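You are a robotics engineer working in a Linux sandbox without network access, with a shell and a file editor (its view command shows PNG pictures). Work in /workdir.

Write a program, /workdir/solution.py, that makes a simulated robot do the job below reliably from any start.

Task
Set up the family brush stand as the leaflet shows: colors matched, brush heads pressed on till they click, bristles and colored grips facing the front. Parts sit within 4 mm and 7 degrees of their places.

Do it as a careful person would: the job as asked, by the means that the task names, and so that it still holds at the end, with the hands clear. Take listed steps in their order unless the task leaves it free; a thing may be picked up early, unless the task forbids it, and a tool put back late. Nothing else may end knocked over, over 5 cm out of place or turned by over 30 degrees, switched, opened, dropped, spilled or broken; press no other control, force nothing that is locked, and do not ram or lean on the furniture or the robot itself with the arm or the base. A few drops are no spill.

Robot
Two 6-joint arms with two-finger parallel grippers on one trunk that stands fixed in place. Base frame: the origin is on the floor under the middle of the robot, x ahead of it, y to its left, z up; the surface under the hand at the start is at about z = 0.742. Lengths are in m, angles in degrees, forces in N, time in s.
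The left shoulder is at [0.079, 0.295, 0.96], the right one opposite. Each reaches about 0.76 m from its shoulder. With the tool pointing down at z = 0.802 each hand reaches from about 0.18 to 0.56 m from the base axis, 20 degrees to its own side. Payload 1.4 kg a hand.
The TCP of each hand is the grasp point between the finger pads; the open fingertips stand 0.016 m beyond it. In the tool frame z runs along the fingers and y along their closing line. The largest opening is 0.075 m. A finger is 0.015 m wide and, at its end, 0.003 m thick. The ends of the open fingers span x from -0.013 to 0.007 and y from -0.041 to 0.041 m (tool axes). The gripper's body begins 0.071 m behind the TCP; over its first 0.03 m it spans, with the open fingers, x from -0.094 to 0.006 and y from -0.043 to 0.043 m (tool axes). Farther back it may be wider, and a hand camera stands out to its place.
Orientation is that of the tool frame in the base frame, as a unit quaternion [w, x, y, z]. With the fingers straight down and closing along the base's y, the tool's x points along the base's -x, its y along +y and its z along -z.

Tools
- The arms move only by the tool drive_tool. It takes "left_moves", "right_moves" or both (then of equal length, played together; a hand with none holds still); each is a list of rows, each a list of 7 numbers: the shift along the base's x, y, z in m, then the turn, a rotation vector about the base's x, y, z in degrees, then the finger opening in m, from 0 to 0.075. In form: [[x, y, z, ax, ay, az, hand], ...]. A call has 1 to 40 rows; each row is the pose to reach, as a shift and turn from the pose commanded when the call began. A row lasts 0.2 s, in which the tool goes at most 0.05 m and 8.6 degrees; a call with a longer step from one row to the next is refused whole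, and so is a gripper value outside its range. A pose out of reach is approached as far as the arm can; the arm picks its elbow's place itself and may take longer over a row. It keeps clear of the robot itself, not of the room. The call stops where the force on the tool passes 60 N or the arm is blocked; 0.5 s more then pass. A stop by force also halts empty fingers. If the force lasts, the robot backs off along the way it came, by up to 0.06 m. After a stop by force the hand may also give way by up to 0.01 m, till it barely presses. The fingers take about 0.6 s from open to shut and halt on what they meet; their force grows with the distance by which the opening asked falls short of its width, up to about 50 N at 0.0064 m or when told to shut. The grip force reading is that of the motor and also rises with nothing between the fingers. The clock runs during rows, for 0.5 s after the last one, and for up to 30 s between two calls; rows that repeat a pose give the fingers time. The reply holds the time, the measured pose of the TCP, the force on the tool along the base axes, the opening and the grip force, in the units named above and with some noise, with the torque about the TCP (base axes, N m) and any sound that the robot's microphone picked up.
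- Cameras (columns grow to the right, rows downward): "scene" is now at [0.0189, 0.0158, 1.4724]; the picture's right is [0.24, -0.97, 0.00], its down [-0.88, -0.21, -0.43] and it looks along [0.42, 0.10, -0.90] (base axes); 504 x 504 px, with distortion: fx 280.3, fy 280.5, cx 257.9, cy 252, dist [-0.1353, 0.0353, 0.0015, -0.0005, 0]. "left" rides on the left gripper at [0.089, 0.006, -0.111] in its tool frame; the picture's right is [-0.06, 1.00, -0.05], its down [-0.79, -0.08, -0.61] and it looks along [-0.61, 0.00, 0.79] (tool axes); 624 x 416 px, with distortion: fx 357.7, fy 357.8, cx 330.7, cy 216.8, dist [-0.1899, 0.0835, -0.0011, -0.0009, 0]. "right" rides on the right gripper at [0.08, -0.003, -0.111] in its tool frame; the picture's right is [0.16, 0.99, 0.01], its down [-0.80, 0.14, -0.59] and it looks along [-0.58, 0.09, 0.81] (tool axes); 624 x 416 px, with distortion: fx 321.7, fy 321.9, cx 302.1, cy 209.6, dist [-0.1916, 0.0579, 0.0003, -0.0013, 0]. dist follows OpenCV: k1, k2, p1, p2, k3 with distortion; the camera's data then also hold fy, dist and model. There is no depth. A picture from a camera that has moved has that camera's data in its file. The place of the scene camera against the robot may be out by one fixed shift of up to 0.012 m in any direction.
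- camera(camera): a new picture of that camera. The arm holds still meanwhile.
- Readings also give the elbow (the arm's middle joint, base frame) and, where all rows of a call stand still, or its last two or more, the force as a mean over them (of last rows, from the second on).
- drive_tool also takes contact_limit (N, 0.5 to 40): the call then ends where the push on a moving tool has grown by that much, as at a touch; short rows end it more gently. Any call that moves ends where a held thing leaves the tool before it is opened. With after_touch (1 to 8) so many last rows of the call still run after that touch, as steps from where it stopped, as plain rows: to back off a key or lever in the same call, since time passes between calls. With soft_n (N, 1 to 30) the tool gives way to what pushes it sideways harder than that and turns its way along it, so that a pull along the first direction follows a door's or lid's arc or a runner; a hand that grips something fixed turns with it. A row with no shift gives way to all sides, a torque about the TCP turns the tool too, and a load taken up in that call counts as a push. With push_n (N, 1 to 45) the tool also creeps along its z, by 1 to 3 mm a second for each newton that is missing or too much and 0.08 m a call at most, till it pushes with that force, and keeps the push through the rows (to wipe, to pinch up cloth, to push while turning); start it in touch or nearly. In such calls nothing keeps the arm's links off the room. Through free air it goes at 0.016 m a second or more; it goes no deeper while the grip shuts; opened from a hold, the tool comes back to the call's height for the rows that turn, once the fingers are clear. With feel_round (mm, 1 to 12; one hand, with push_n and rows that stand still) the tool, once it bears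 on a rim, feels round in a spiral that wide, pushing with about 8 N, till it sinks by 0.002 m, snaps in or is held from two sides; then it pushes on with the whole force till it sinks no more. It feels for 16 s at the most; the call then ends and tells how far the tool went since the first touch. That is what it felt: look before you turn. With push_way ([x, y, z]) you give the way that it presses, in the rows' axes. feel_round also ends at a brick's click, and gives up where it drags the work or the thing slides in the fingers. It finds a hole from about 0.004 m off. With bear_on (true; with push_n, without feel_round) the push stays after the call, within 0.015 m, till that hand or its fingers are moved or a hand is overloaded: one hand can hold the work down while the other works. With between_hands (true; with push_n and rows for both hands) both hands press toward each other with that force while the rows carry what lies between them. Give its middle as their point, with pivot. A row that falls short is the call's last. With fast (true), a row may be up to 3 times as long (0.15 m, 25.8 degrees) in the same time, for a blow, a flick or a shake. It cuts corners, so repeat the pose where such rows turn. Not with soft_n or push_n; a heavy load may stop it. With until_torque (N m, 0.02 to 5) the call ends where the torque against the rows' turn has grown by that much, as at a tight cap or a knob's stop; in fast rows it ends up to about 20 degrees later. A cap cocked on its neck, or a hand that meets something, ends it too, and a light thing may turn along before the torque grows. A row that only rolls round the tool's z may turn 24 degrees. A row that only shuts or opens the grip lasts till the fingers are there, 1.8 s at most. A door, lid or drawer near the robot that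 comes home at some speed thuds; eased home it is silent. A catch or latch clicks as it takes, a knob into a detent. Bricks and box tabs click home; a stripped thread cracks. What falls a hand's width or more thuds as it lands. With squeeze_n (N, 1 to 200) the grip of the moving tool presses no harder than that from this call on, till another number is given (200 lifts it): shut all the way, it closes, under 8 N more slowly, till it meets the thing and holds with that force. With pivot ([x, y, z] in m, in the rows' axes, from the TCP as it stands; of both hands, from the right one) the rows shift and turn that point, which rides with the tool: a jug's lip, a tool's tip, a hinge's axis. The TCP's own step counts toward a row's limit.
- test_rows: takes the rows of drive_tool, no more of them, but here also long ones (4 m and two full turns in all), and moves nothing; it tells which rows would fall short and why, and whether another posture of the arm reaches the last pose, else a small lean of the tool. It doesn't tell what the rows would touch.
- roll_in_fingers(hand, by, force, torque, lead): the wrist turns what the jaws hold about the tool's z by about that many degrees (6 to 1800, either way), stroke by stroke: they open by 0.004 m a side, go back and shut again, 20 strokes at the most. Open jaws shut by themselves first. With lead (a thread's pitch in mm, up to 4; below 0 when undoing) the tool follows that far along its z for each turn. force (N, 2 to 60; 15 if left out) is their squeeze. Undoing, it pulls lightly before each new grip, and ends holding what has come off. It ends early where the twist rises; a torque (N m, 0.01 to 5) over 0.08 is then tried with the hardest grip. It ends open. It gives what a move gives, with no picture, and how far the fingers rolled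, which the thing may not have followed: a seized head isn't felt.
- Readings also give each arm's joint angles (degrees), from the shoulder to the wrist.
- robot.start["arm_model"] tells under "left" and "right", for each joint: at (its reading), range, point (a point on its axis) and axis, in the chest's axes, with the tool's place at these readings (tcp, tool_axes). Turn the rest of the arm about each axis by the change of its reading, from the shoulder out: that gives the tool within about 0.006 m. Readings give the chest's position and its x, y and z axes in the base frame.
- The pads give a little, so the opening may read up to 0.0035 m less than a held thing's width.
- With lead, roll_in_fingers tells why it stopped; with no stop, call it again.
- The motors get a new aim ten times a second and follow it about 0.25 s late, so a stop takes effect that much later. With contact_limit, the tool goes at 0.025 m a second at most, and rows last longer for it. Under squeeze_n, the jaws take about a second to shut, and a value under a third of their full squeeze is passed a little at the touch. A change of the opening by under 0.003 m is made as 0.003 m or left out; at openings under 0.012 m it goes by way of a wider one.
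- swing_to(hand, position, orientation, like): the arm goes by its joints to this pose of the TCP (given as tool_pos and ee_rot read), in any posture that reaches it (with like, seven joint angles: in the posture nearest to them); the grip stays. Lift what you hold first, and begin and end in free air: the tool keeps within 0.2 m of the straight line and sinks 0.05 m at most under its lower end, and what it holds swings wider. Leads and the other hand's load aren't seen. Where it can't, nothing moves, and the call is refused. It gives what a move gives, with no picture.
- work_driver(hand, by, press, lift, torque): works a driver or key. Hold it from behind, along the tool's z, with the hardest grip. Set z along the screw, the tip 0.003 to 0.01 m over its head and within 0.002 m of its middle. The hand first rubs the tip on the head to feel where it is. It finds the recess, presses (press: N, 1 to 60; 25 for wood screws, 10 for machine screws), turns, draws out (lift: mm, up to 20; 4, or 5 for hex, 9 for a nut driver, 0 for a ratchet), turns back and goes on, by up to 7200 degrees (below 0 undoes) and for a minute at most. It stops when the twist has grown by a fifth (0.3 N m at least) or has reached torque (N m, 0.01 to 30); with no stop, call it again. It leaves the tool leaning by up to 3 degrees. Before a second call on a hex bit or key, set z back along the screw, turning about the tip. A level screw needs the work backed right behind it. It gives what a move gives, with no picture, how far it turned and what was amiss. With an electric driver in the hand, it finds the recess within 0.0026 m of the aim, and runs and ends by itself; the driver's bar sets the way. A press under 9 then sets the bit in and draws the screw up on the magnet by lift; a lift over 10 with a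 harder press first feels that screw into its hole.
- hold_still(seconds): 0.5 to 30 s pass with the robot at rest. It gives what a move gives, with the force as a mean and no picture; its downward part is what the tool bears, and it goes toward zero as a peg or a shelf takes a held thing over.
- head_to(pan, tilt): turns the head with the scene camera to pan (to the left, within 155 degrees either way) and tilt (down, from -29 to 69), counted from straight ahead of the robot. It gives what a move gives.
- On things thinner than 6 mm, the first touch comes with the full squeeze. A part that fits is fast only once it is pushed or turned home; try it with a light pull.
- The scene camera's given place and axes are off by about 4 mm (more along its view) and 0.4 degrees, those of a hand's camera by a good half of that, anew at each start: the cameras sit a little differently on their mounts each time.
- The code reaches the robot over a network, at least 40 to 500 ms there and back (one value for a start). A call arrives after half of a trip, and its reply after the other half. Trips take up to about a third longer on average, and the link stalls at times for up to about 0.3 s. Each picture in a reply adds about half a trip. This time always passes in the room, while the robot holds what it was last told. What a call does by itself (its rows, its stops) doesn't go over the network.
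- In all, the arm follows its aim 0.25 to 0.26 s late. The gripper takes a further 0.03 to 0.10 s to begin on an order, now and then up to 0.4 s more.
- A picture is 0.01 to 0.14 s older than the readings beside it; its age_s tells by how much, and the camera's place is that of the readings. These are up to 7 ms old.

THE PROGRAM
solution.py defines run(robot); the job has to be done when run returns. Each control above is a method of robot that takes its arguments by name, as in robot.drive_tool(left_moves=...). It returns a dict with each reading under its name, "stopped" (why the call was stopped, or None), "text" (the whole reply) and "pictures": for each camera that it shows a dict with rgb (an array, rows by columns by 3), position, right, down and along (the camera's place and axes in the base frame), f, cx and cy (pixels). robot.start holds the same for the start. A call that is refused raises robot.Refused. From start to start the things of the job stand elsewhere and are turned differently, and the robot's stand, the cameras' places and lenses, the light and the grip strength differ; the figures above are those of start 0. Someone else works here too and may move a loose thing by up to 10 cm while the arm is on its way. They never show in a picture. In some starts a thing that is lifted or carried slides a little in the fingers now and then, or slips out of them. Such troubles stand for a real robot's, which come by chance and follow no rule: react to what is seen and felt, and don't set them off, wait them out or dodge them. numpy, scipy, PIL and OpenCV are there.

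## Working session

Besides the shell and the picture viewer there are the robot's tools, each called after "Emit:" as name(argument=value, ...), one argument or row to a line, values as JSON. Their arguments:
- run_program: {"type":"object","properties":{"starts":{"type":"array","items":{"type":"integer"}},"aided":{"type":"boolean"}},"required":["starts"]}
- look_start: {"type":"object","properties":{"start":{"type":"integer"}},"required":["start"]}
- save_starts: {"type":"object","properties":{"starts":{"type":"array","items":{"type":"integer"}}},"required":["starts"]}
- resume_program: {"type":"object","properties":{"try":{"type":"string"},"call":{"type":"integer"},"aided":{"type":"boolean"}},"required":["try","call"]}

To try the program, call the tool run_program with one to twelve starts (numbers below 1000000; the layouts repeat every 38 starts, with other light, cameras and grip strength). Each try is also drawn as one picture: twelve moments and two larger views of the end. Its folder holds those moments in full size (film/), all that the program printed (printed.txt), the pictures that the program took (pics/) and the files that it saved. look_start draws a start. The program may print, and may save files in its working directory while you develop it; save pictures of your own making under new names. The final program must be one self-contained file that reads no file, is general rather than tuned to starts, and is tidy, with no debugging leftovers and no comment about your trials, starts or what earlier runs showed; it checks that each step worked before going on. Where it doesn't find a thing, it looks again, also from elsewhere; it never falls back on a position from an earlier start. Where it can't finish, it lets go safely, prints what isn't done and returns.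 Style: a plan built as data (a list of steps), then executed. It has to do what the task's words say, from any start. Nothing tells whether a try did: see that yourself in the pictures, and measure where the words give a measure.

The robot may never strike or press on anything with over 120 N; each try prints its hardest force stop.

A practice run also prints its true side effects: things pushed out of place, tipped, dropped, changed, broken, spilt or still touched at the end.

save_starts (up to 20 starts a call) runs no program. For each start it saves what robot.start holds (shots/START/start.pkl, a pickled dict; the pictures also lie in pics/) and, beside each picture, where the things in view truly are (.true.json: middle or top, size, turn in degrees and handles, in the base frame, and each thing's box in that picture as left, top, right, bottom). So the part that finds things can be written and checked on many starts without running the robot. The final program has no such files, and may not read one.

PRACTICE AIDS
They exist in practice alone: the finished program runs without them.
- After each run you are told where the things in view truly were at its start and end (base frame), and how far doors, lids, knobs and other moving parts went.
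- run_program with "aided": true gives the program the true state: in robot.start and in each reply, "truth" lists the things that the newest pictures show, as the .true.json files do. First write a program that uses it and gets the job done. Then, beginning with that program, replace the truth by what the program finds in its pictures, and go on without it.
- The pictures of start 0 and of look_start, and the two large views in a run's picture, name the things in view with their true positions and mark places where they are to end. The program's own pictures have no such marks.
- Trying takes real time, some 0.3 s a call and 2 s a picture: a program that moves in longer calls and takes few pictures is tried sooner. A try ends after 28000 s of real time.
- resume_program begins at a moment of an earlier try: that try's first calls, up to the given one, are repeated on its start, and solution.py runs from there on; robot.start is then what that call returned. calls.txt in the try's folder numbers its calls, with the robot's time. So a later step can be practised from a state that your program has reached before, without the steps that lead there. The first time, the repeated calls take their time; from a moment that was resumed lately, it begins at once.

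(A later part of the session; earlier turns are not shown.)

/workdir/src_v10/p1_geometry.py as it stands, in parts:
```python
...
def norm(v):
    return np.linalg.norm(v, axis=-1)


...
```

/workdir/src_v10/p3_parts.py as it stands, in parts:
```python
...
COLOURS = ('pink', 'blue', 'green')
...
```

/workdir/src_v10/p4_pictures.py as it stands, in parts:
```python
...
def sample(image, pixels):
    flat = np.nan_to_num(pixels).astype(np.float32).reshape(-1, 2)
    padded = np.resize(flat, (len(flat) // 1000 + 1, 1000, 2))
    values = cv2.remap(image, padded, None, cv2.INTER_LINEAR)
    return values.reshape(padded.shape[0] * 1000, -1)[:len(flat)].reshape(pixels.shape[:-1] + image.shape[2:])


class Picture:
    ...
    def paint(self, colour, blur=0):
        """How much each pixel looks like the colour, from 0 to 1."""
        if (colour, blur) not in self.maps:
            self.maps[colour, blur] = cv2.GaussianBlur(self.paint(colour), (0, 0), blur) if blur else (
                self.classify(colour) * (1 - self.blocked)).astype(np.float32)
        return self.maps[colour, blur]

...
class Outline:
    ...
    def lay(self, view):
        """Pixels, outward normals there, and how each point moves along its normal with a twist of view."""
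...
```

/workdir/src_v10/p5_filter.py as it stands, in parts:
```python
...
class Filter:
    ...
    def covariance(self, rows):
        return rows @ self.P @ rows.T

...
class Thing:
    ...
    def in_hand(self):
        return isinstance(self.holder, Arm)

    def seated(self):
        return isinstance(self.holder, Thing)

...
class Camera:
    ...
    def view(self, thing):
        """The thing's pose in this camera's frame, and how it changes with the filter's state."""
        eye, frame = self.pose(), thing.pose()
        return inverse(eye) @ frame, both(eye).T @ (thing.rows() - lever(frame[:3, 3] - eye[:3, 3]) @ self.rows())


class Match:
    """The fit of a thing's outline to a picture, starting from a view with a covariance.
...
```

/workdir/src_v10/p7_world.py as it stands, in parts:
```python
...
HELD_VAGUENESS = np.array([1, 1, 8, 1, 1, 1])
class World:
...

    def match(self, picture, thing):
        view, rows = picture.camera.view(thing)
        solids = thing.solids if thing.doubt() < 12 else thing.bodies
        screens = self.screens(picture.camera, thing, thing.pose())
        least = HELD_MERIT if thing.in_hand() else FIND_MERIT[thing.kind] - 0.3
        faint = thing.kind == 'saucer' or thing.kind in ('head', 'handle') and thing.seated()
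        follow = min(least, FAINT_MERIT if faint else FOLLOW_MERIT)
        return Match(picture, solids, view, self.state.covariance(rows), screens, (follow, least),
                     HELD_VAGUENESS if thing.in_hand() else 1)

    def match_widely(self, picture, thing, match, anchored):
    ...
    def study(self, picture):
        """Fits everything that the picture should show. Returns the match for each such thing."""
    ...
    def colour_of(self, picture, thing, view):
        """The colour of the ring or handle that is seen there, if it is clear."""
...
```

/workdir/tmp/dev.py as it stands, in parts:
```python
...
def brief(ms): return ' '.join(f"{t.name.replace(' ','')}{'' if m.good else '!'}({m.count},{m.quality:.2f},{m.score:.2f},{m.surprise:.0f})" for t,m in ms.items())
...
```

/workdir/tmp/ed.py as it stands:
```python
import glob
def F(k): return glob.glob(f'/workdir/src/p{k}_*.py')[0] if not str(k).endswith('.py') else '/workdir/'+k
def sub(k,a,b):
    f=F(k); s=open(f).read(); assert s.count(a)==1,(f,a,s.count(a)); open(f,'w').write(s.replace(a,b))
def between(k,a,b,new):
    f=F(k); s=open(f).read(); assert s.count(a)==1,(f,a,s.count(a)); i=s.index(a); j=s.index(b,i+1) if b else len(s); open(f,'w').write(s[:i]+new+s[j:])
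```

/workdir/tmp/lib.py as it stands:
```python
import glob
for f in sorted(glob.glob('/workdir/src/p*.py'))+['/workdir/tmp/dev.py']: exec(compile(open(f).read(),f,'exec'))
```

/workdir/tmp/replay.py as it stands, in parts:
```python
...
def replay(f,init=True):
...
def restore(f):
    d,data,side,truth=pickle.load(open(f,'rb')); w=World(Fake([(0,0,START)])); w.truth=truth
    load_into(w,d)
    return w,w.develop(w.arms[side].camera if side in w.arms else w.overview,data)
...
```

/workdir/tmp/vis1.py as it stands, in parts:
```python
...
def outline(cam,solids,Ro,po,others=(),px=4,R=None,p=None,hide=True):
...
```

```bash
cd /workdir; nproc; cat > tmp/t7.py <<'EOF'
import sys; A=sys.argv[1:]; sys.argv=sys.argv[:1]
exec(open('/workdir/tmp/replay.py').read())
import multiprocessing as mp, collections, random
def side_colour(p,t,m):
    px,nm,_=m.outline.lay(m.view); ch=m.outline.colours!=''
    return [sample(p.paint(c),(px-1.5*nm)[ch]).mean() if ch.any() else 0 for c in COLOURS]
def one(f):
    w,p=restore(f); out=[]
    if not p.camera.arm: return out
    for t,m in w.study(p).items():
        if t.colour and m.good:
            c=w.colour_of(p,t,m.view); st='hand' if t.in_hand() else 'seated' if t.seated() else 'loose'
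            out.append((t.kind,st,'none' if c is None else 'right' if c==t.colour else 'WRONG',f[14:],t.colour,c,round(m.share,2),round(norm(m.view[:3,3]))))
    return out
fs=[f for a in A for f in glob.glob('/workdir/runs/'+a+'/s[0-9]*.pkl') if 'start127' not in f]; random.seed(0); random.shuffle(fs)
with mp.Pool() as P: R=sum(P.map(one,fs[:1500],10),[])
for k,v in sorted(collections.Counter(r[:3] for r in R).items()): print(k,v)
for r in [r for r in R if r[2]=='WRONG'][:25]: print(r)
EOF
OMP_NUM_THREADS=1 OPENBLAS_NUM_THREADS=1 timeout 570 python3 tmp/t7.py '060*' '062*'
```

```text
2
('handle', 'hand', 'right') 183
('handle', 'loose', 'none') 59
('handle', 'loose', 'right') 443
('handle', 'seated', 'none') 562
('handle', 'seated', 'right') 1327
('ring', 'hand', 'none') 12
('ring', 'hand', 'right') 133
('ring', 'loose', 'none') 11
('ring', 'loose', 'right') 557
('ring', 'seated', 'WRONG') 1
('ring', 'seated', 'none') 350
('ring', 'seated', 'right') 722
('ring', 'seated', 'WRONG', '062_start128/s378.pkl', 'blue', 'pink', np.float64(0.3), 197)
```

```bash
cd /workdir/tmp; cat > e.py <<'EOF'
from ed import *
sub('7',"""    def match(self, picture, thing):
        view, rows""","""    def match(self, picture, thing):
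        \"\"\"Fits the thing near where it should be. A part of the same shape but another colour does not count.\"\"\"
        view, rows""")
sub('7',"""        return Match(picture, solids, view, self.state.covariance(rows), screens, (follow, least),
                     HELD_VAGUENESS if thing.in_hand() else 1)
""","""        match = Match(picture, solids, view, self.state.covariance(rows), screens, (follow, least),
                      HELD_VAGUENESS if thing.in_hand() else 1)
        if match.good and thing.colour:
            match.good = self.colour_of(picture, thing, match.view) in (None, thing.colour)
        return match
""")
EOF
python3 e.py; cd ..; cat > tmp/t8.py <<'EOF'
import sys; sys.argv=sys.argv[:1]
exec(open('/workdir/tmp/replay.py').read())
for n in (321,324):
    w,p=restore(f'/workdir/runs/062_start127/s{n}.pkl'); print(brief(w.study(p)))
EOF
python3 tmp/t8.py; cat tmp/judge.py; grep DONE runs/062_start135/out.txt | grep -E 'cup|saucer' | cut -c1-150
```

```text
tray(243,0.84,1.61,2) pinkring!(92,0.00,0.00,0) bluering(85,0.94,1.60,1) greenring(103,0.90,1.48,1) head(111,0.74,0.92,1) head(67,0.91,0.89,1) head(92,0.77,0.59,0)
stand(28,1.00,1.83,1) tray(282,0.84,1.42,5) pinkring!(95,0.94,0.78,3) bluering(77,0.97,1.60,3) greenring(95,0.93,1.44,1) head(102,0.79,0.81,3) head(80,0.78,0.57,2)
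import sys,glob,pickle,numpy as np
def wrap(a,p=360): return (a+p/2)%p-p/2
X={'pink':-112,'blue':-60,'green':-8,'floss':40,'gray':104,'yellow':104}
Z={'handle':87,'ring':145,'head':186,'box':26,'saucer':10.5,'cup':47}
for d in sorted(glob.glob('/workdir/runs/'+sys.argv[1])):
    L=pickle.load(open(d+'/calls.pkl','rb')); last={}; heads=[]
    for _,_,o in L:
        for t in o.get('truth',[]):
            if 'size' not in t: continue
            if t['name']=='brush head': heads=[h for h in heads if np.hypot(*np.subtract(h['centre'],t['centre'])[:2])>.02]+[t]
            else: last[t['name']]=t
    s=last['family brush stand']; a=np.radians(s['yaw']); R=np.array([[np.cos(a),np.sin(a),0],[-np.sin(a),np.cos(a),0],[0,0,1]])
    heads=[h for h in heads if h['centre'][2]>s['centre'][2]+.15][-3:]; bad=[]; worst=[0,0]
    for t in list(last.values())+heads:
        w=t['name'].split(); k=w[-1]
        if k not in Z: continue
        p=R@np.subtract(t['centre'],s['centre'])*1000
        x=min((-112,-60,-8),key=lambda x:abs(x-p[0])) if k=='head' else X[w[0]]
        e=np.linalg.norm(p-[x,-1.5*(k=='head'),Z[k]]); y=abs(wrap(t['yaw']-s['yaw'],180 if k=='box' else 360)) if k in('handle','head','box') else 0
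        worst=np.maximum(worst,[e,y])
        if e>4 or y>6 or t['tilt']>5: bad.append(f"{t['name']} {e:.1f}mm {y:.0f}deg t{t['tilt']}")
    snaps=sum(l.startswith('heard') and 'snap' in l for _,_,o in L for l in o['text'].splitlines())
    msg=[l.strip() for l in open(d+'/out.txt') if l.startswith(('Stopped','The hands','Traceback'))]
    print(d[14:],'OK' if not bad and snaps>=3 and len(heads)==3 else 'FAIL',np.round(worst,1),'snaps',snaps,*bad,*msg)
DONE 144 262s saucer est[-0.1 -0.5 0.1 -0.0 -0.0 -90.0] true[-1.2 -1.2 0.0 46.0] tilt 0,0
DONE 182 324s cup est[-1.4 -1.3 -0.0 -0.0 -0.0 -89.8] true[-2.0 -1.0 0.3 -73.0] tilt 0,0
DONE 651 1223s saucer est[-0.7 -1.0 1.0 -0.1 0.0 -100.5] true[-1.2 -0.2 0.0 46.0] tilt 0,0
DONE 653 1225s cup est[-1.8 -1.1 -0.5 0.0 -0.1 -92.6] true[-2.0 -2.0 0.3 -73.0] tilt 0,0
```

```bash
cd /workdir && ls && wc -l src/*.py && cat mk.sh && du -sh runs && cat src/pa_plan.py
```

```text
__pycache__
mk.sh
mkx.sh
pics
runs
shots
solution.py
src
src_v1
src_v10
src_v2
src_v3
src_v4
src_v5
src_v6
src_v7
src_v8
src_v9
start0
tmp
   216 src/p1_geometry.py
   126 src/p2_shapes.py
    84 src/p3_parts.py
   204 src/p4_pictures.py
   241 src/p5_filter.py
   212 src/p6_arm.py
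   389 src/p7_world.py
   386 src/p8_planning.py
   606 src/p9_skills.py
    31 src/pa_plan.py
  2495 total
#!/bin/bash
cd /workdir; cat src/p*.py tmp/dev.py "$@" > solution.py; python3 -m py_compile solution.py
16G	runs


# ---------------------------------------------------------------- the job

PLAN = [
    ('find the stand and the parts', 'survey', []),
    ('floss into its slot', 'assemble', [('floss', 'stand', (SLOT, 0, DECK))]),
    ('saucer into its circle', 'assemble', [('saucer', 'stand', (CIRCLE, 0, DECK))]),
    ('cup onto the saucer', 'assemble', [('cup', 'saucer', (0, 0, SAUCER_FLOOR))]),
    ('handles into their sockets, grips to the front', 'assemble',
     [(f'{colour} handle', 'stand', (SOCKETS[colour], 0, DECK)) for colour in COLOURS]),
    ('rings onto their handles', 'assemble',
     [(f'{colour} ring', f'{colour} handle', (0, 0, SHOULDER)) for colour in COLOURS]),
    ('grips still to the front', 'check', ['handle']),
    ('heads pressed on, bristles to the front', 'assemble',
     [('head', f'{colour} handle', (0, 0, COLLAR)) for colour in COLOURS]),
    ('everything still in place', 'check', ['handle', 'head', 'ring', 'floss', 'saucer', 'cup']),
    ('each head has clicked, in line with its grip', 'judge_heads', []),
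    ('hands clear', 'clear_hands', []),
]


def run(robot):
    worker = Worker(robot)
    for number, (_, action, arguments) in enumerate(PLAN):
        try:
            getattr(worker, action)(*arguments)
        except (Trouble, robot.Refused) as trouble:
            print(f'Stopped because {trouble}. Not done:', '; '.join(step[0] for step in PLAN[number:]))
            worker.give_up()
            return
```

```bash
cd /workdir && cat src/p9_skills.py
```

```text
# ---------------------------------------------------------------- looking

HEAD_VIEWS = [(3, 58), (20, 55), (-15, 55), (3, 45), (3, 68)]
# Distance, azimuth (against the line from the shoulder) and pitch of the views for a search.
SEARCH_VIEWS = [(370, 0, 10), (360, 35, 20), (360, -35, 20), (290, 15, 0), (290, -60, 20), (290, 60, 20)]


class Scout:
    """Moves the hands about and finds things with the cameras."""

    def __init__(self, robot):
        self.robot, self.world = robot, World(robot)
        self.arms, self.picture = list(self.world.arms.values()), None
        self.parked = set()

    def look(self, arm):
        self.picture = self.world.shoot(arm.camera)
        return self.world.study(self.picture)

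    def go(self, arm, tool, opening):
        """Takes a hand to a pose. Its fingers change their gap at the end of the way that has room for it."""
        goal, gaps = arm.trace([tool])[0], np.linspace(arm.gap, opening, 5)[:, None]
        room_here, room_there = clearance(self.world, np.array([arm.pose(), tool]), hand_balls(arm), gaps).min(0)
        if opening != arm.opening and room_here > min(room_there, 15):
            arm.grip(opening)
        arm.follow(route(self.world, arm, goal), 110 if arm.held else 170)
        if opening != arm.opening:
            arm.grip(opening)
        if arm.adrift:
            arm.resume()

    def park(self, arm):
        if arm not in self.parked:
            side = SIDES[arm.side]
            self.go(arm, shift(285, 440 * side, 1025) @ aim(28 * side, 25), arm.opening)
            self.parked.add(arm)

    def clear_hands(self):
        for arm in self.arms:
            self.park(arm)

    def travel(self, arm, tool, opening=None):
        self.park(arm.other)
        self.parked.discard(arm)
        self.go(arm, tool, arm.opening if opening is None else opening)

    def view(self, arm, target, distance, swing, pitch):
        """Looks at a place with one hand's camera. Returns the matches, or None if there is no such view."""
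        azimuth = heading(target - shoulder(arm.side)) + swing + RANDOM.uniform(-8, 8)
        tool = viewpoint(self.world, arm, target, distance, azimuth, pitch)[1]
        if tool is not None:
            with suppress(Trouble):
                self.travel(arm, tool, 75)
                return self.look(arm)
        return None

    def inspect(self, thing, azimuth=None, pitch=25, distance=190):
        """Looks at a thing from close by, with the hand that has the better view. Tells whether it is there."""
        target, options = thing.middle(), []
        for arm in self.arms:
            way = heading(target - shoulder(arm.side)) + RANDOM.uniform(-40, 40) if azimuth is None else azimuth
            shortfall, tool = viewpoint(self.world, arm, target, distance + thing.radius, way, pitch)
            options.append((shortfall + (arm in self.parked), arm, tool))
        _, arm, tool = min(options, key=lambda option: option[0])
        if tool is None:
            raise Trouble(f'there is no view of the {thing.name}')
        self.travel(arm, tool, 75)
        match = self.look(arm).get(thing)
        return bool(match and match.good)

    def overlook(self, things):
        """Looks for large things with the scene camera."""
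        self.clear_hands()
        for pan, dip in HEAD_VIEWS:
            self.robot.head_to(pan=pan, tilt=dip)
            picture = self.world.shoot(self.world.overview)
            self.world.study(picture)
            for thing in things:
                if not thing.known:
                    self.world.find(picture, thing, np.array([700 if thing.kind == 'leaflet' else 440, 70]),
                                    480 if thing.kind == 'tray' else 280)
            if all(thing.known for thing in things):
                return

    def spot(self, things, centre, radius):
        """Looks for the things in the last picture, and drops finds that it does not bear out."""
        for thing in things:
            if thing.known and not thing.holder and thing.missed >= np.clip(thing.seen, 1, 2):
                thing.known = False
            if not thing.known:
                self.world.find(self.picture, thing, centre, radius)

    def search(self, things, centre, radius, views=SEARCH_VIEWS):
        """Looks at a place from several sides, till each of the missing things has been seen there a few times."""
        centre, missing = np.r_[centre[:2], self.world.table() + 10], [thing for thing in things if not thing.known]
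        arm = min(self.arms, key=lambda arm: norm(centre - shoulder(arm.side)))
        for view in views:
            if all(thing.known and thing.seen > 2 for thing in missing):
                break
            if self.view(arm, centre, *view) is not None:
                self.spot(missing, centre, radius)
        for thing in missing:
            if thing.known and thing.seen < 2:
                thing.known = self.recognise(thing)

    def search_everywhere(self, things):
        for centre in zip(*grid([340, 530], [30, -200, 260, -420, 480])):
            self.search(things, np.array(centre), 200, SEARCH_VIEWS[1:4])
        for thing in things:
            if not thing.known:
                raise Trouble(f'the {thing.name} is nowhere to be seen')

    def survey(self):
        """Finds all the things of the job."""
        world = self.world
        for kind in ('leaflet', 'stand', 'tray', 'tray', 'cup', 'floss', 'saucer', 'head', 'head', 'head'):
            world.add(kind)
        for colour in COLOURS:
            world.add('handle', colour)
            world.add('ring', colour)
        self.overlook(world.named('leaflet', 'stand', 'tray'))
        stand = world.named('stand')[0]
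        for arm, kinds in zip(self.arms, (('cup', 'floss', 'handle'), ('saucer', 'ring', 'head'))):
            if stand.known:
                self.view(arm, stand.place(), 370, 20, 25)
            trays = [tray for tray in world.named('tray') if tray.known]
            for tray in sorted(trays, key=lambda tray: -SIDES[arm.side] * tray.place()[1]):
                self.search(world.named(*kinds), tray.place(), 220)
        self.search_everywhere([thing for thing in world.things if thing.kind not in SCENERY])
        for tray in trays:
            world.furnish(tray, min(world.named('handle', 'head'), key=lambda t: norm(t.place() - tray.place())).kind)

    def recognise(self, thing):
        """Tells whether the thing is at or near the place where it should be."""
        in_place = [(25, 190, 0), (-10, 170, 0), (10, 210, 0)][:3 if thing.seated() else 1]
        for pitch, distance, leeway in in_place + [(25, 240, 3), (25, 170, 5)]:
            thing.loosen([leeway] * 6 if thing.radius < 50 else [leeway, leeway, 0, 0, 0, leeway / 2])
            if self.inspect(thing, pitch=pitch, distance=distance):
                thing.missed = 0
                return True
        return False

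    def verify(self, thing):
        """Looks whether a thing and what bears it are still there. What is not, counts as lost."""
        if thing.seated():
            self.verify(thing.holder)
        for tray in self.world.named('tray'):
            if tray.known and norm(tray.place() - thing.place()) < tray.radius + 20:
                tray.loosen([10, 10, 0, 0, 0, 3])
        if thing.located() and not self.recognise(thing):
            thing.pass_to(None)
            thing.known = False

    def relocate(self):
        """Finds the things again that are no longer where they were seen, or were taken for one that is alike."""
        for pair in combinations(self.world.named('head'), 2):
            if all(head.located() for head in pair) and norm(pair[0].middle() - pair[1].middle()) < 10:
                min(pair, key=Thing.seated).known = False
        for thing in self.world.things:
            if thing.located() and thing.missed > 2 and thing.kind not in SCENERY:
                self.verify(thing)
        for thing in self.world.things:
            if not thing.known and thing.kind not in SCENERY:
                self.search([thing], thing.place(), MOVED_BY + thing.height)
                if not thing.known and thing.kind == 'stand':
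                    self.overlook([thing])
                if not thing.known and thing.kind == 'ring':
                    self.look_on_handle(thing)
                self.search_everywhere([thing])

    def look_on_handle(self, ring):
        """Looks whether a ring sits on its handle, wherever it was thought to be."""
        handle = self.world.named(f'{ring.colour} handle')[0]
        if handle.located() and self.inspect(handle):
            self.world.suppose(self.picture, ring, handle, shift(z=SHOULDER))

    def read_turn(self, thing):
        """Looks at a handle's grip or a head's bristles till it is clear which way they face."""
        raised = thing.place()[2] > self.world.table() + SHOULDER
        pitch, distance, wanted = (35, 180, 1) if thing.kind == 'handle' else (-20 if raised else 10, 150, 2)
        thing.readings = 0
        for count, swing in enumerate((25, -25, 60, -60, 0, 100, -100)):
            self.inspect(thing, yaw(thing.pose()) + 90 + swing, pitch, distance)
            if thing.kind == 'head' and not thing.seated() and not (count and thing.readings):
                self.world.read_bristles(self.picture, thing)
            if thing.missed > 1 and not thing.seated():
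                thing.known = False
                raise Trouble(f'the {thing.name} is not where it was')
            if thing.readings >= wanted and thing.doubt() < 1.5:
                return


# ---------------------------------------------------------------- handling

FIT_LENGTH = 14         # a head has to be pressed over the last part of its way
EDGE_TO_FLAT = 0.55     # and is at least this much wider across its edges than across its sides
PRESS_FORCES = (17, 24, 31, 38, 45, 52)
TURN_SLACK, TURN_LIMIT = 3.5, 7
RETRIES = {Trouble: 8, HemmedIn: 2, Stuck: 0}
# Where to try to put a thing in, along and across the line of sight.
TRIALS = [(0, 0), (0, 0), (2, 0), (-2, 0), (0, 2), (0, -2), (4, 0), (-4, 0)]


class Seat:
    """A place for a thing, given against the thing that bears it, or a spot to stand it on."""

    def __init__(self, bearer, offset):
        self.bearer, self.offset = bearer, offset

    def pose(self):
        if not self.bearer:
            return self.offset
        to_front = turn(2, -yaw(self.bearer.local()) if self.bearer.seated() else 0)
        return self.bearer.pose() @ to_front @ self.offset

    def height(self, thing):
        return thing.place()[2] - self.pose()[2, 3]

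    def holds(self, thing):
        off = inverse(self.pose()) @ thing.pose()
        return norm(off[:2, 3]) < 3 and abs(off[2, 3]) < 2.6 and tilt(off) < (12 if thing.kind == 'ring' else 4)

    def guides(self, thing):
        off = inverse(self.pose()) @ thing.pose()
        return norm(off[:2, 3]) < 6 and -10 < off[2, 3] < 0.75 * HOLDS[thing.kind].depth and tilt(off) < 15

    def keeps(self, thing):
        """Whether the thing is far enough in to stay there if it is let go."""
        return self.guides(thing) and (thing.kind != 'head' or self.height(thing) < FIT_LENGTH - 3)

    def turn_left(self, thing):
        """The turn that would make the thing face the front."""
        return wrap(yaw(self.pose()) - yaw(thing.pose()), SYMMETRY[thing.kind]) if thing.kind in SYMMETRY else 0


class Worker(Scout):
    """Picks things up and puts them in their places."""

    def __init__(self, robot):
        super().__init__(robot)
        self.seats, self.turns_left = {}, {}
        self.goal, self.attempt, self.last_grasp, self.taken_from = None, None, None, None

    def confirm(self, arm, thing, frame):
        """Checks that the thing and its neighbours are still where they were when the grasp was planned."""
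        doubt, matches = thing.doubt(), self.look(arm)
        for other, match in matches.items():
            loose = other is not thing and not other.holder and other.kind not in SCENERY
            if loose and not match.good and match.quality < 0.25 and match.count > 60 and match.share > 0.5:
                other.missed += 3
                arm.rise(LIFT)
                raise Trouble(f'the {other.name} is not where it was')
        match, change = matches.get(thing), difference(thing.pose(), frame)
        if match and match.share > 0.3 and not match.good and match.quality < 0.5 or norm(change[:3]) > 12:
            thing.missed += 3
            raise Trouble(f'the {thing.name} is not where it was')
        if norm(change[3:]) > 15 or thing.doubt() > doubt + 5:
            raise Trouble(f'the {thing.name} may have turned')

    def reach(self, thing, grasp):
        """Brings the fingers to the thing, going by the pictures."""
        arm, frame = grasp.arm, thing.pose()
        self.attempt = frame @ grasp.tool
        self.travel(arm, self.attempt @ shift(z=-grasp.back), grasp.opening)
        for back in (0.4 * grasp.back, 2):
            self.confirm(arm, thing, frame)
            self.last_grasp, self.taken_from = grasp, thing.pose()
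            arm.glide(thing.pose() @ grasp.tool @ shift(z=-back), 30)
        self.look(arm)
        arm.settle(thing.pose() @ grasp.tool, [1.3, 1.3, 1.2, 3, 3, 4], tries=6)
        if norm(difference(thing.pose() @ grasp.tool, arm.pose()) / [5, 5, 4.5, 10, 10, 15]) > 1:
            raise Trouble(f'the fingers do not get to the {thing.name}')

    def grasp(self, thing, grasp):
        arm = grasp.arm
        self.reach(thing, grasp)
        arm.grip(0, HOLDS[thing.kind].squeeze)
        if abs(arm.gap - grasp.width) > 4.5:
            thing.missed += 3
            raise Trouble(f'the fingers missed the {thing.name}')
        spin = 2.5 if thing.kind == 'handle' else 1
        thing.loosen([0.8, 0.8, 0.4, 1.2, 1.2, spin] if upright(thing.pose()) else [2, 2, 1, 3, 3, 3])
        self.taken_from = thing.pose()
        thing.pass_to(arm)
        self.centre_in_fingers(thing)
        self.look(arm)

    def centre_in_fingers(self, thing):
        """Tells the filter that the thing's axis lies midway between the pads. Bristles push a head's top aside."""
        state, local = self.world.state, thing.local()
        state.loosen(thing.slots, [0, 2, 0, 0, 0, 0])
        level = (PADS - local[:3, 3]) @ local[:3, 2]
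        arms = np.outer([level - 15, level + 15], local[:3, 2])
        rows = state.pick(thing.slots, np.array([lever(arm)[1] for arm in arms]))
        lean = np.clip(1.5 * local[1, 1], -1, 1) * (thing.kind == 'head' and local[2, 2] < 0)
        state.tell(rows, np.array([-0.8, 0.8]) * lean - local[1, 3] - arms[:, 1], [0.3, 0.3])

    def still_held(self):
        return self.last_grasp.arm.gap > 0.6 * self.last_grasp.width

    def watch(self, thing):
        """Checks that the thing is still in the fingers and looks how it sits there."""
        if not self.still_held():
            raise Trouble(f'the {thing.name} has slipped out of the fingers')
< truncated 9 characters >eturn self.look(thing.holder)

    def lift(self, thing):
        """Lifts the held thing. If it sat on a handle or a tray's rim and that comes up too, it is put back."""
        self.bring(thing, shift(z=LIFT) @ thing.pose())
        for other, match in self.watch(thing).items():
            origin = carry(inverse(other.pose()), self.taken_from[:3, 3])[:2]
            on_rim = other.kind == 'tray' and abs(max(np.abs(origin) - other.bodies[-1].high[:2])) < 5
            if match.quality < 0.4 and (on_rim or other.kind == 'handle' and other.seated() and norm(origin) < 6):
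                self.bring(thing, self.taken_from)
                self.release()
                raise (Stuck if on_rim else Trouble)(f'the {thing.name} is stuck on the {other.name}')

    def release(self):
        grasp, self.last_grasp = self.last_grasp, None
        arm, thing = grasp.arm, grasp.arm.held
        arm.relax()
        if thing:
            thing.pass_to(None)
            thing.loosen([1, 1, 1.5, 1.5, 1.5, 3])
        arm.grip(grasp.opening)
        arm.back_off(grasp.back)
        match = self.look(arm).get(thing)
        if thing and not (match and match.good):
            thing.missed += 3

    def bring(self, thing, frame, speed=30, force=0.0):
        if norm(difference(frame, thing.pose())[3:]) > 30:
            raise Trouble(f'the {thing.name} has swung in the fingers')
        thing.holder.glide(frame @ inverse(thing.local()), speed, force)

    def line_up(self, thing, seat, offset, tolerance):
        """Holds the thing at an offset from its seat, going by the pictures."""
        limits = [tolerance, tolerance, 1.6, 2.5, 2.5, 1.6 if thing.kind in SYMMETRY else 6]
        for _ in range(3):
            self.watch(thing)
            goal = pose(offset) @ seat.pose()
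            if norm(difference(goal, thing.pose()) / limits) < 1.2:
                break
            thing.holder.settle(goal, limits, thing.local(), 8)

    def sink(self, thing, seat, height, leeway, forces):
        """Lowers the thing straight down to a height over its seat, and tells whether it got there."""
        for force in forces:
            self.bring(thing, shift(z=height - seat.height(thing)) @ thing.pose() if height else seat.pose(), 12, force)
            if seat.height(thing) < height + leeway + 1:
                self.watch(thing)
            if seat.height(thing) < height + leeway:
                return True
        return False

    def hover(self, thing, lowest):
        """Carries the held thing to that pose, or higher if the arm gets there."""
        arm, tools = thing.holder, shift(z=np.array([18, 9, 0])) @ lowest @ inverse(thing.local())
        self.travel(arm, tools[np.minimum(joint_margin(arm.solve(tools)), 3).argmax()])
        self.watch(thing)

    def insert(self, thing, seat):
        """Brings the held thing into its seat; a head only as far as it goes without pressing."""
        arm, depth = thing.holder, HOLDS[thing.kind].depth
        place = seat.bearer.place()
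        self.hover(thing, shift(z=depth + HOVER) @ seat.pose())
        along, start = unit((thing.place() - arm.camera.pose()[:3, 3]) * [1, 1, 0]), depth
        for count, (ahead, aside) in enumerate(TRIALS):
            offset = ahead * along + aside * np.cross(UP, along) + (start + 3) * UP
            self.bring(thing, pose(offset) @ seat.pose())
            self.line_up(thing, seat, offset, 0.6)
            if seat.bearer.missed > 1 or norm(seat.bearer.place() - place) > 15:
                seat.bearer.missed += 3
                raise Trouble(f'the {seat.bearer.name} is not where it was')
            entered = depth < 8 or start < depth - 8 or self.sink(thing, seat, depth - 8, 4, (0.3, 3))
            if entered and HOLDS[thing.kind].play > 1:
                self.line_up(thing, seat, 0.5 * UP, 0.7)
                if seat.height(thing) < 1.8:
                    return
            if entered and (thing.kind == 'head' or self.sink(thing, seat, 0, 2.8, (2, 5)) or count > 1):
                return
            start = seat.height(thing) if entered else depth
        raise Trouble(f'the {thing.name} does not go in')

    def press(self, head, seat):
        """Presses a head onto its shaft, harder each time, till it clicks."""
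        arm, clicks = head.holder, head.holder.clicks
        arm.grip(0, 200)
        for peak in PRESS_FORCES:
            forces = np.r_[np.arange(3, peak, 3), peak, peak, np.arange(peak - 5, 1, -5), 1, 0, 0]
            heights = np.interp(np.maximum.accumulate(forces), [3, 14], [FIT_LENGTH - 2, 1.5])
            heights = np.minimum(heights, max(seat.height(head), 0))
            with suppress(Trouble):     # the arm stalls when the head is home
                arm.bear(shift(z=heights) @ seat.pose() @ inverse(head.local()), forces)
            self.watch(head)
            if arm.clicks > clicks:
                return
            if not seat.guides(head):
                break
        if abs(seat.height(head)) > 1:
            raise Trouble('the head does not click')

    def stand_on(self, thing, spot):
        """Stands the held thing on a free spot."""
        seat = Seat(None, spot)
        self.travel(thing.holder, shift(z=LIFT) @ spot @ inverse(thing.local()))
        self.watch(thing)
        self.bring(thing, shift(z=5) @ spot)
        self.touch_down(thing, seat)

    def touch_down(self, thing, seat):
        """Sets the held thing down. A ring is let go just short of that, or the fingers would drag the tray."""
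        self.line_up(thing, seat, 2.5 * UP, 1.2)
        if thing.kind != 'ring':
            self.sink(thing, seat, -0.5, 2.5, (0.7, 2))
        self.release()
        self.world.rest(thing)

    def twist(self, thing, angle):
        """Turns a thing where it stands, as far toward angle as one grasp allows."""
        grasp, amount = plan_stroke(self.world, thing, angle)
        bearer, start = thing.holder, pose(thing.local()[:3, 3]) @ turn(2, yaw(thing.local()))
        self.grasp(thing, grasp)
        angles = np.linspace(0, amount, int(abs(amount) / 4) + 2)
        for part in np.array_split(angles, int(abs(amount) / 45) + 1):
            tools = shift(z=2.5) @ Seat(bearer, start).pose() @ turn(2, part) @ inverse(thing.local())
            grasp.arm.follow(grasp.arm.line(tools[0]) + grasp.arm.trace(tools[1:]), 60)
            if part[-1] != amount:
                self.watch(thing)
        self.touch_down(thing, Seat(bearer, start @ turn(2, amount)))

    def draw_out(self, ring):
        """Hooks a ring that lies in a tight place with the shut fingertips, and draws it into the open."""
        hook, way = plan_draw(self.world, ring)
        if hook:
            inside, hook.tool = hook.tool, shift(z=8) @ hook.tool
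            self.reach(ring, hook)
            hook.arm.glide(ring.pose() @ inside, 15)
            ring.base = pose(way) @ ring.base
            hook.arm.glide(ring.pose() @ inside, 15, 0.5)
            ring.loosen([5, 5, 0.5, 1, 1, 0])
            self.release()
            if not self.inspect(ring):
                ring.missed += 3
                raise Trouble(f'the {ring.name} has not followed the fingers')

    def advance(self, thing, seat):
        """Does one thing that brings a part nearer to sitting in its seat."""
        self.world.rest(thing)
        if not upright(thing.pose()):
            if self.inspect(thing) and thing.kind == 'head':
                self.world.read_bristles(self.picture, thing)
        elif thing.kind == 'head':
            self.read_turn(thing)
        elif thing.kind == 'ring' and not seat.guides(thing):
            self.draw_out(thing)
        on_shaft = thing.kind == 'head' and seat.guides(thing)
        if on_shaft:
            if abs(seat.turn_left(thing)) > 10:
                return self.twist(thing, seat.turn_left(thing))
            grasp = plan_stroke(self.world, thing, 1)[0]
        else:
            grasp, ending, spot = plan_carry(self.world, thing, seat.pose())
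            if thing.kind == 'head' and spot is None and abs(yaw(ending)) > 1:
                return self.twist(thing, -yaw(ending))
        self.grasp(thing, grasp)
        gap = grasp.arm.gap
        if not on_shaft:
            self.lift(thing)
            if spot is not None:
                return self.stand_on(thing, spot @ ending)
            self.insert(thing, Seat(seat.bearer, seat.offset @ ending))
        if thing.kind == 'head':
            if gap - grasp.arm.gap > EDGE_TO_FLAT:
                raise Trouble('the head has rolled in the fingers')
            self.press(thing, seat)
        seat.bearer.loosen([0.4, 0.4, 0, 0, 0, 1 if seat.bearer.seated() else 0.1])
        self.release()
        if thing.kind == 'head':
            self.fasten(thing, seat)

    def fasten(self, thing, seat):
        """Tells the filter that the thing stands upright in its seat and moves with what bears it."""
        state, play, lean = self.world.state, HOLDS[thing.kind].play, max(tilt(thing.pose()) - 3, 0.5)
        thing.pass_to(seat.bearer)
        thing.loosen([0.3, 0.3, 0.7, lean, lean, 0])
        errors = difference(seat.offset @ turn(2, yaw(thing.local())), thing.local())
        state.tell(state.pick(thing.slots[:5]), errors[:5], [play, play, 0.2, 0.12, 0.12])
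        self.seats[thing] = seat

    def work_on(self, thing, seat):
        """Does what the part needs next, and tells whether it is finished."""
        if not thing.seated():
            for look in [self.inspect] + [self.look_on_handle] * (thing.kind == 'ring'):
                if not seat.holds(thing) and norm(thing.place() - seat.pose()[:3, 3]) < 15:
                    look(thing)
            if not seat.holds(thing) or thing.kind == 'head' and thing not in self.seats:
                self.advance(thing, seat)
                return False
            self.fasten(thing, seat)
        return thing.kind != 'handle' or self.turn_to_front(thing)

    def turn_to_front(self, handle):
        """Tells whether a handle, and its head if it has one, face the front. If not, it turns them."""
        parts = [handle] + [head for head in self.world.named('head') if head.holder is handle]
        if abs(self.seats[handle].turn_left(handle)) < 20 + 2 * handle.doubt():
            for part in parts:
                self.read_turn(part)
        turns = [self.seats[part].turn_left(part) for part in parts]
        if abs(np.mean(turns)) < max(TURN_SLACK - np.ptp(turns) / 4, 0.6):
            self.turns_left[handle] = np.abs(turns).max()
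            return True
        self.twist(handle, np.mean(turns))
        return False

    def unseat_shifted(self):
        """Takes the parts that are seen to lean or to have left their seats off the list of fitted ones."""
        for thing, seat in self.seats.items():
            if thing.seated() and thing.kind != 'head' and not seat.holds(thing):
                thing.pass_to(None)
                thing.loosen([1, 1, 1, 2, 2, 2])

    def fit(self, thing, seat):
        """Gets one part into its seat, facing the front. Parts that have left their seats are put back first."""
        part, mishaps = thing, 0
        for _ in range(30):
            self.attempt = None
            try:
                self.recover()
                self.relocate()
                self.relocate()     # the search for one thing may show that another has moved
                self.unseat_shifted()
                part, self.goal = next((job for job in self.seats.items() if not job[0].seated()), (thing, seat))
                if self.work_on(part, self.goal) and part is thing:
                    return
            except Trouble as trouble:
                mishaps += 1
                if self.attempt is not None and (self.last_grasp or mishaps > 1):
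                    part.failures.append(self.attempt)
                if mishaps > RETRIES[type(trouble)]:
                    raise
        raise Trouble(f'the {part.name} does not sit right')

    def parts_for(self, name, seat):
        """The part that already belongs to the seat, or else all those of that name that have no seat yet."""
        parts = self.world.named(name)
        return [p for p in parts if self.seats.get(p) is seat] or [p for p in parts if p not in self.seats]

    def assemble(self, *parts):
        """Fits parts that are given as (name, name of the bearer, place on the bearer).

        The farthest place comes first. A part that is hemmed in waits for the others, which may be in its way.
        """
        jobs = {Seat(self.world.named(bearer)[0], shift(*place)): name for name, bearer, place in parts}
        put_off = Counter()
        while jobs:
            ranks = {(thing, seat): (put_off[thing], -seat.pose()[0, 3], norm(thing.place() - seat.pose()[:3, 3]))
                     for seat, name in jobs.items() for thing in self.parts_for(name, seat)}
            thing, seat = min(ranks, key=ranks.get)
            try:
                self.fit(thing, seat)
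                del jobs[seat]
            except HemmedIn:
                put_off[thing] += 1
                if put_off[thing] > 2:
                    raise

    def check(self, *kinds):
        """Looks at the fitted parts of those kinds once more, and puts right what has shifted."""
        for thing in self.world.named(*kinds):
            if not self.recognise(thing):
                thing.missed += 3
            self.fit(thing, self.seats[thing])

    def judge_heads(self):
        for handle, angle in self.turns_left.items():
            if angle > TURN_LIMIT:
                raise Trouble(f'the bristles on the {handle.name} are out of line with its grip')
        if sum(arm.clicks for arm in self.arms) < len(self.world.named('head')):
            raise Trouble('a head has gone down without a click')

    def recover(self):
        """Gets the hand empty and free after something has gone wrong."""
        if not self.last_grasp:
            return
        thing, seat, lost = self.last_grasp.arm.held, self.goal, not self.still_held()
        if thing and not lost and not seat.keeps(thing) and norm(thing.place() - self.taken_from[:3, 3]) > 6:
            thing.holder.rise(LIFT)
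            return self.stand_on(thing, plan_rest(self.world, thing, self.last_grasp, self.taken_from))
        self.release()
        if thing and lost and norm(thing.place()[:2] - seat.pose()[:2, 3]) < 12:
            height, lean = (FIT_LENGTH, 16) if thing.kind == 'head' else (0, 2)
            thing.put(pose(seat.pose()[:3, 3] + height * UP) @ turn(2, yaw(thing.pose())), [3, 3, 5, lean, lean, 10])
            thing.missed = 3
        elif thing and lost:
            thing.known = False

    def give_up(self):
        """Lets go safely and takes the hands away."""
        for action in (self.recover, self.clear_hands):
            try:
                action()
            except (Trouble, self.robot.Refused) as trouble:
                print(f'The hands may not be clear, because {trouble}.')
```

```bash
cd /workdir && cat tmp/judge.py && python3 tmp/judge.py '06[02]*' && python3 tmp/judge.py '057*'; sed -n 1,60p src/p8_planning.py
```

```text
import sys,glob,pickle,numpy as np
def wrap(a,p=360): return (a+p/2)%p-p/2
X={'pink':-112,'blue':-60,'green':-8,'floss':40,'gray':104,'yellow':104}
Z={'handle':87,'ring':145,'head':186,'box':26,'saucer':10.5,'cup':47}
for d in sorted(glob.glob('/workdir/runs/'+sys.argv[1])):
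    L=pickle.load(open(d+'/calls.pkl','rb')); last={}; heads=[]
    for _,_,o in L:
        for t in o.get('truth',[]):
            if 'size' not in t: continue
            if t['name']=='brush head': heads=[h for h in heads if np.hypot(*np.subtract(h['centre'],t['centre'])[:2])>.02]+[t]
            else: last[t['name']]=t
    s=last['family brush stand']; a=np.radians(s['yaw']); R=np.array([[np.cos(a),np.sin(a),0],[-np.sin(a),np.cos(a),0],[0,0,1]])
    heads=[h for h in heads if h['centre'][2]>s['centre'][2]+.15][-3:]; bad=[]; worst=[0,0]
    for t in list(last.values())+heads:
        w=t['name'].split(); k=w[-1]
        if k not in Z: continue
        p=R@np.subtract(t['centre'],s['centre'])*1000
        x=min((-112,-60,-8),key=lambda x:abs(x-p[0])) if k=='head' else X[w[0]]
        e=np.linalg.norm(p-[x,-1.5*(k=='head'),Z[k]]); y=abs(wrap(t['yaw']-s['yaw'],180 if k=='box' else 360)) if k in('handle','head','box') else 0
        worst=np.maximum(worst,[e,y])
        if e>4 or y>6 or t['tilt']>5: bad.append(f"{t['name']} {e:.1f}mm {y:.0f}deg t{t['tilt']}")
    snaps=sum(l.startswith('heard') and 'snap' in l for _,_,o in L for l in o['text'].splitlines())
    msg=[l.strip() for l in open(d+'/out.txt') if l.startswith(('Stopped','The hands','Traceback'))]
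    print(d[14:],'OK' if not bad and snaps>=3 and len(heads)==3 else 'FAIL',np.round(worst,1),'snaps',snaps,*bad,*msg)
060_start117 OK [1.8 2. ] snaps 3
060_start118 FAIL [1.6 3. ] snaps 1 Stopped because neither hand can bring the head to its place. Not done: heads pressed on, bristles to the front; everything still in place; each head has clicked, in line with its grip; hands clear
060_start119 OK [3. 2.] snaps 3
060_start120 OK [2.2 3. ] snaps 3
060_start121 OK [1.8 2. ] snaps 3
060_start122 OK [1.2 3. ] snaps 3
060_start123 OK [2.2 3. ] snaps 3
060_start124 OK [1.8 2. ] snaps 3
060_start125 OK [1.9 4. ] snaps 3
060_start126 OK [2. 1.] snaps 3
060_start150 OK [1.7 3. ] snaps 3
060_start151 OK [1.7 2. ] snaps 3
062_start127 FAIL [104.4   2. ] snaps 3 pink ring 104.2mm 0deg t0 green ring 104.4mm 0deg t0
062_start128 OK [2.8 2. ] snaps 3
062_start129 OK [0.8 3. ] snaps 3
062_start130 OK [2.6 3. ] snaps 3
062_start131 OK [2.7 3. ] snaps 3
062_start132 OK [2.8 3. ] snaps 3
062_start133 OK [2.2 3. ] snaps 3
062_start134 OK [1.8 2. ] snaps 3
062_start135 OK [3.9 3. ] snaps 3
062_start136 OK [2.1 4. ] snaps 3
062_start137 OK [1.7 3. ] snaps 3
062_start156 OK [2.1 3. ] snaps 3
057_start100 OK [2. 2.] snaps 3
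057_start105 OK [2.3 1. ] snaps 3
057_start106 OK [1.4 2. ] snaps 3
057_start108 FAIL [1.9 1. ] snaps 0 Stopped because neither hand can bring the head to its place. Not done: heads pressed on, bristles to the front; everything still in place; each head has clicked, in line with its grip; hands clear
057_start109 OK [2.1 2. ] snaps 3
057_start110 OK [1.2 1. ] snaps 3
057_start111 FAIL [427.7  27. ] snaps 0 pink toothbrush handle 300.7mm 6deg t0 pink ring 418.1mm 0deg t0 blue toothbrush handle 116.5mm 27deg t78 blue ring 246.8mm 0deg t0 green ring 427.7mm 0deg t0 floss box 3.2mm 0deg t9 Stopped because neither hand can bring the blue handle to its place. Not done: handles into their sockets, grips to the front; rings onto their handles; grips still to the front; heads pressed on, bristles to the front; everything still in place; each head has clicked, in line with its grip; hands clear
057_start112 OK [2.3 2. ] snaps 3
057_start113 OK [2.5 2. ] snaps 3
057_start114 OK [1.2 2. ] snaps 3
057_start115 OK [1.7 3. ] snaps 3
057_start116 OK [1.5 1. ] snaps 3


# ---------------------------------------------------------------- planning

class Hold:
    """How a kind of thing is held, how deep it sits in its place and how much play it has there.

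    heights maps those of the fingertips over the thing's foot to a cost. widths maps the hand's
    azimuth against the thing to the thing's width; a round thing has one width for all azimuths.
    """

    def __init__(self, heights, widths, squeeze, depth, play, bite=0, leans=(0,), room=8):
        self.heights, self.squeeze, self.bite, self.leans = heights, squeeze, bite, leans
        self.depth, self.play, self.room = depth, play, room
        self.widths = widths if isinstance(widths, dict) else dict.fromkeys(np.arange(0, 360, 7.5), widths)


HOLDS = {'floss': Hold({24: 0, 33: 2}, {0: 44, 90: 18, 180: 44, 270: 18}, squeeze=15, depth=12, play=0.8),
         'saucer': Hold({7.3: 0}, 56, squeeze=12, depth=5, play=0.5),
         'cup': Hold({56: 0}, 55, squeeze=10, depth=12, play=2, bite=3),
         'handle': Hold({35: 8, 55: 0, 72: 0, 88: 0}, 28, squeeze=30, depth=18, play=0.5, bite=6),
         'ring': Hold({0.8: 0, 4.8: 10}, 18, squeeze=10, depth=30, play=0.4, leans=(0, 5, 10, 15)),
         'head': Hold({6: 0, 14: 3}, dict.fromkeys(range(0, 360, 6), 14), squeeze=25, depth=22, play=0.2, room=13)}
HOOK = Hold({4.2: 0}, 0, squeeze=10, depth=0, play=0, room=0)
PITCHES = np.arange(0, 91, 5)
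# The cost of a head's grasp by the angle between its bristles and the fingers' faces. The head has ten sides:
# it may roll if it is held by two edges, and a finger turns it if it meets the bristles aslant.
ROLL_COSTS = {0: 2.5, 6: 2, 12: 0.6, 18: 0, 24: 0.6, 30: 3, 36: 14, 54: 14, 60: 6, 66: 3, 90: 2}
TRAVEL_ROOM, LIFT, HOVER = 28, 32, 14
# Balls that cover the forearm and the wrist, by the number of their joint's frame.
ARM_BALLS = {2: [(135, 0, 60, 30, 0), (190, 0, 60, 30, 0)],
             3: [(0, 0, 0, 44, 0), (50, 0, -25, 38, 0), (70, 0, -72, 44, 0)]}


def hand_balls(arm):
    """Rows of x, y, z, radius and finger side for balls that cover the hand, with its fingers shut."""
    balls = []
    for z in (15, 8, 0, -11.6, -22, -32, -42, -55, -69):
        back, thick = (np.interp(-z, -FINGER[:, 0], FINGER[:, k]) for k in (1, 2))
        radius = thick / 2
        for x in np.linspace(FINGER_FRONT - 0.6 * radius, back + 0.6 * radius, 3 if z > 5 else 5):
            balls += [(x, side * radius, min(z, 14), radius, side) for side in (1, -1)]
    balls += [(-44 - side * x, side * 21, -72, 9, side) for x in (30, 44) for side in (1, -1)]
    balls += [(x, y, -86, 18, 0) for x in (-81, -56, -31, -6) for y in (-30, 0, 30)]
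    balls += [(-44, 0, z, 33, 0) for z in (-115, -140, -166, -195)]
    lens = carry(arm.camera.local(), [0, 0, -5])
    return np.array(balls + [(*lens, 20, 0)] + [(x, lens[1], -125, 13, 0) for x in (5, 30, 55)])


def thing_balls(thing, frame):
    """Balls that cover a thing at that pose."""
    if thing.height > 3 * thing.radius:
        points, radius = np.outer(np.linspace(thing.radius / 2, thing.height - thing.radius, 12), UP), thing.radius
    else:
        points, radius = on_round(*grid(np.arange(0, 360, 30), [thing.radius], [0, thing.height])), 0
    return np.c_[carry(frame, points), np.tile([radius, 0], (len(points), 1))]


def trunk_distance(points):
    """How far the points are from the robot's trunk and from its shoulders."""
```

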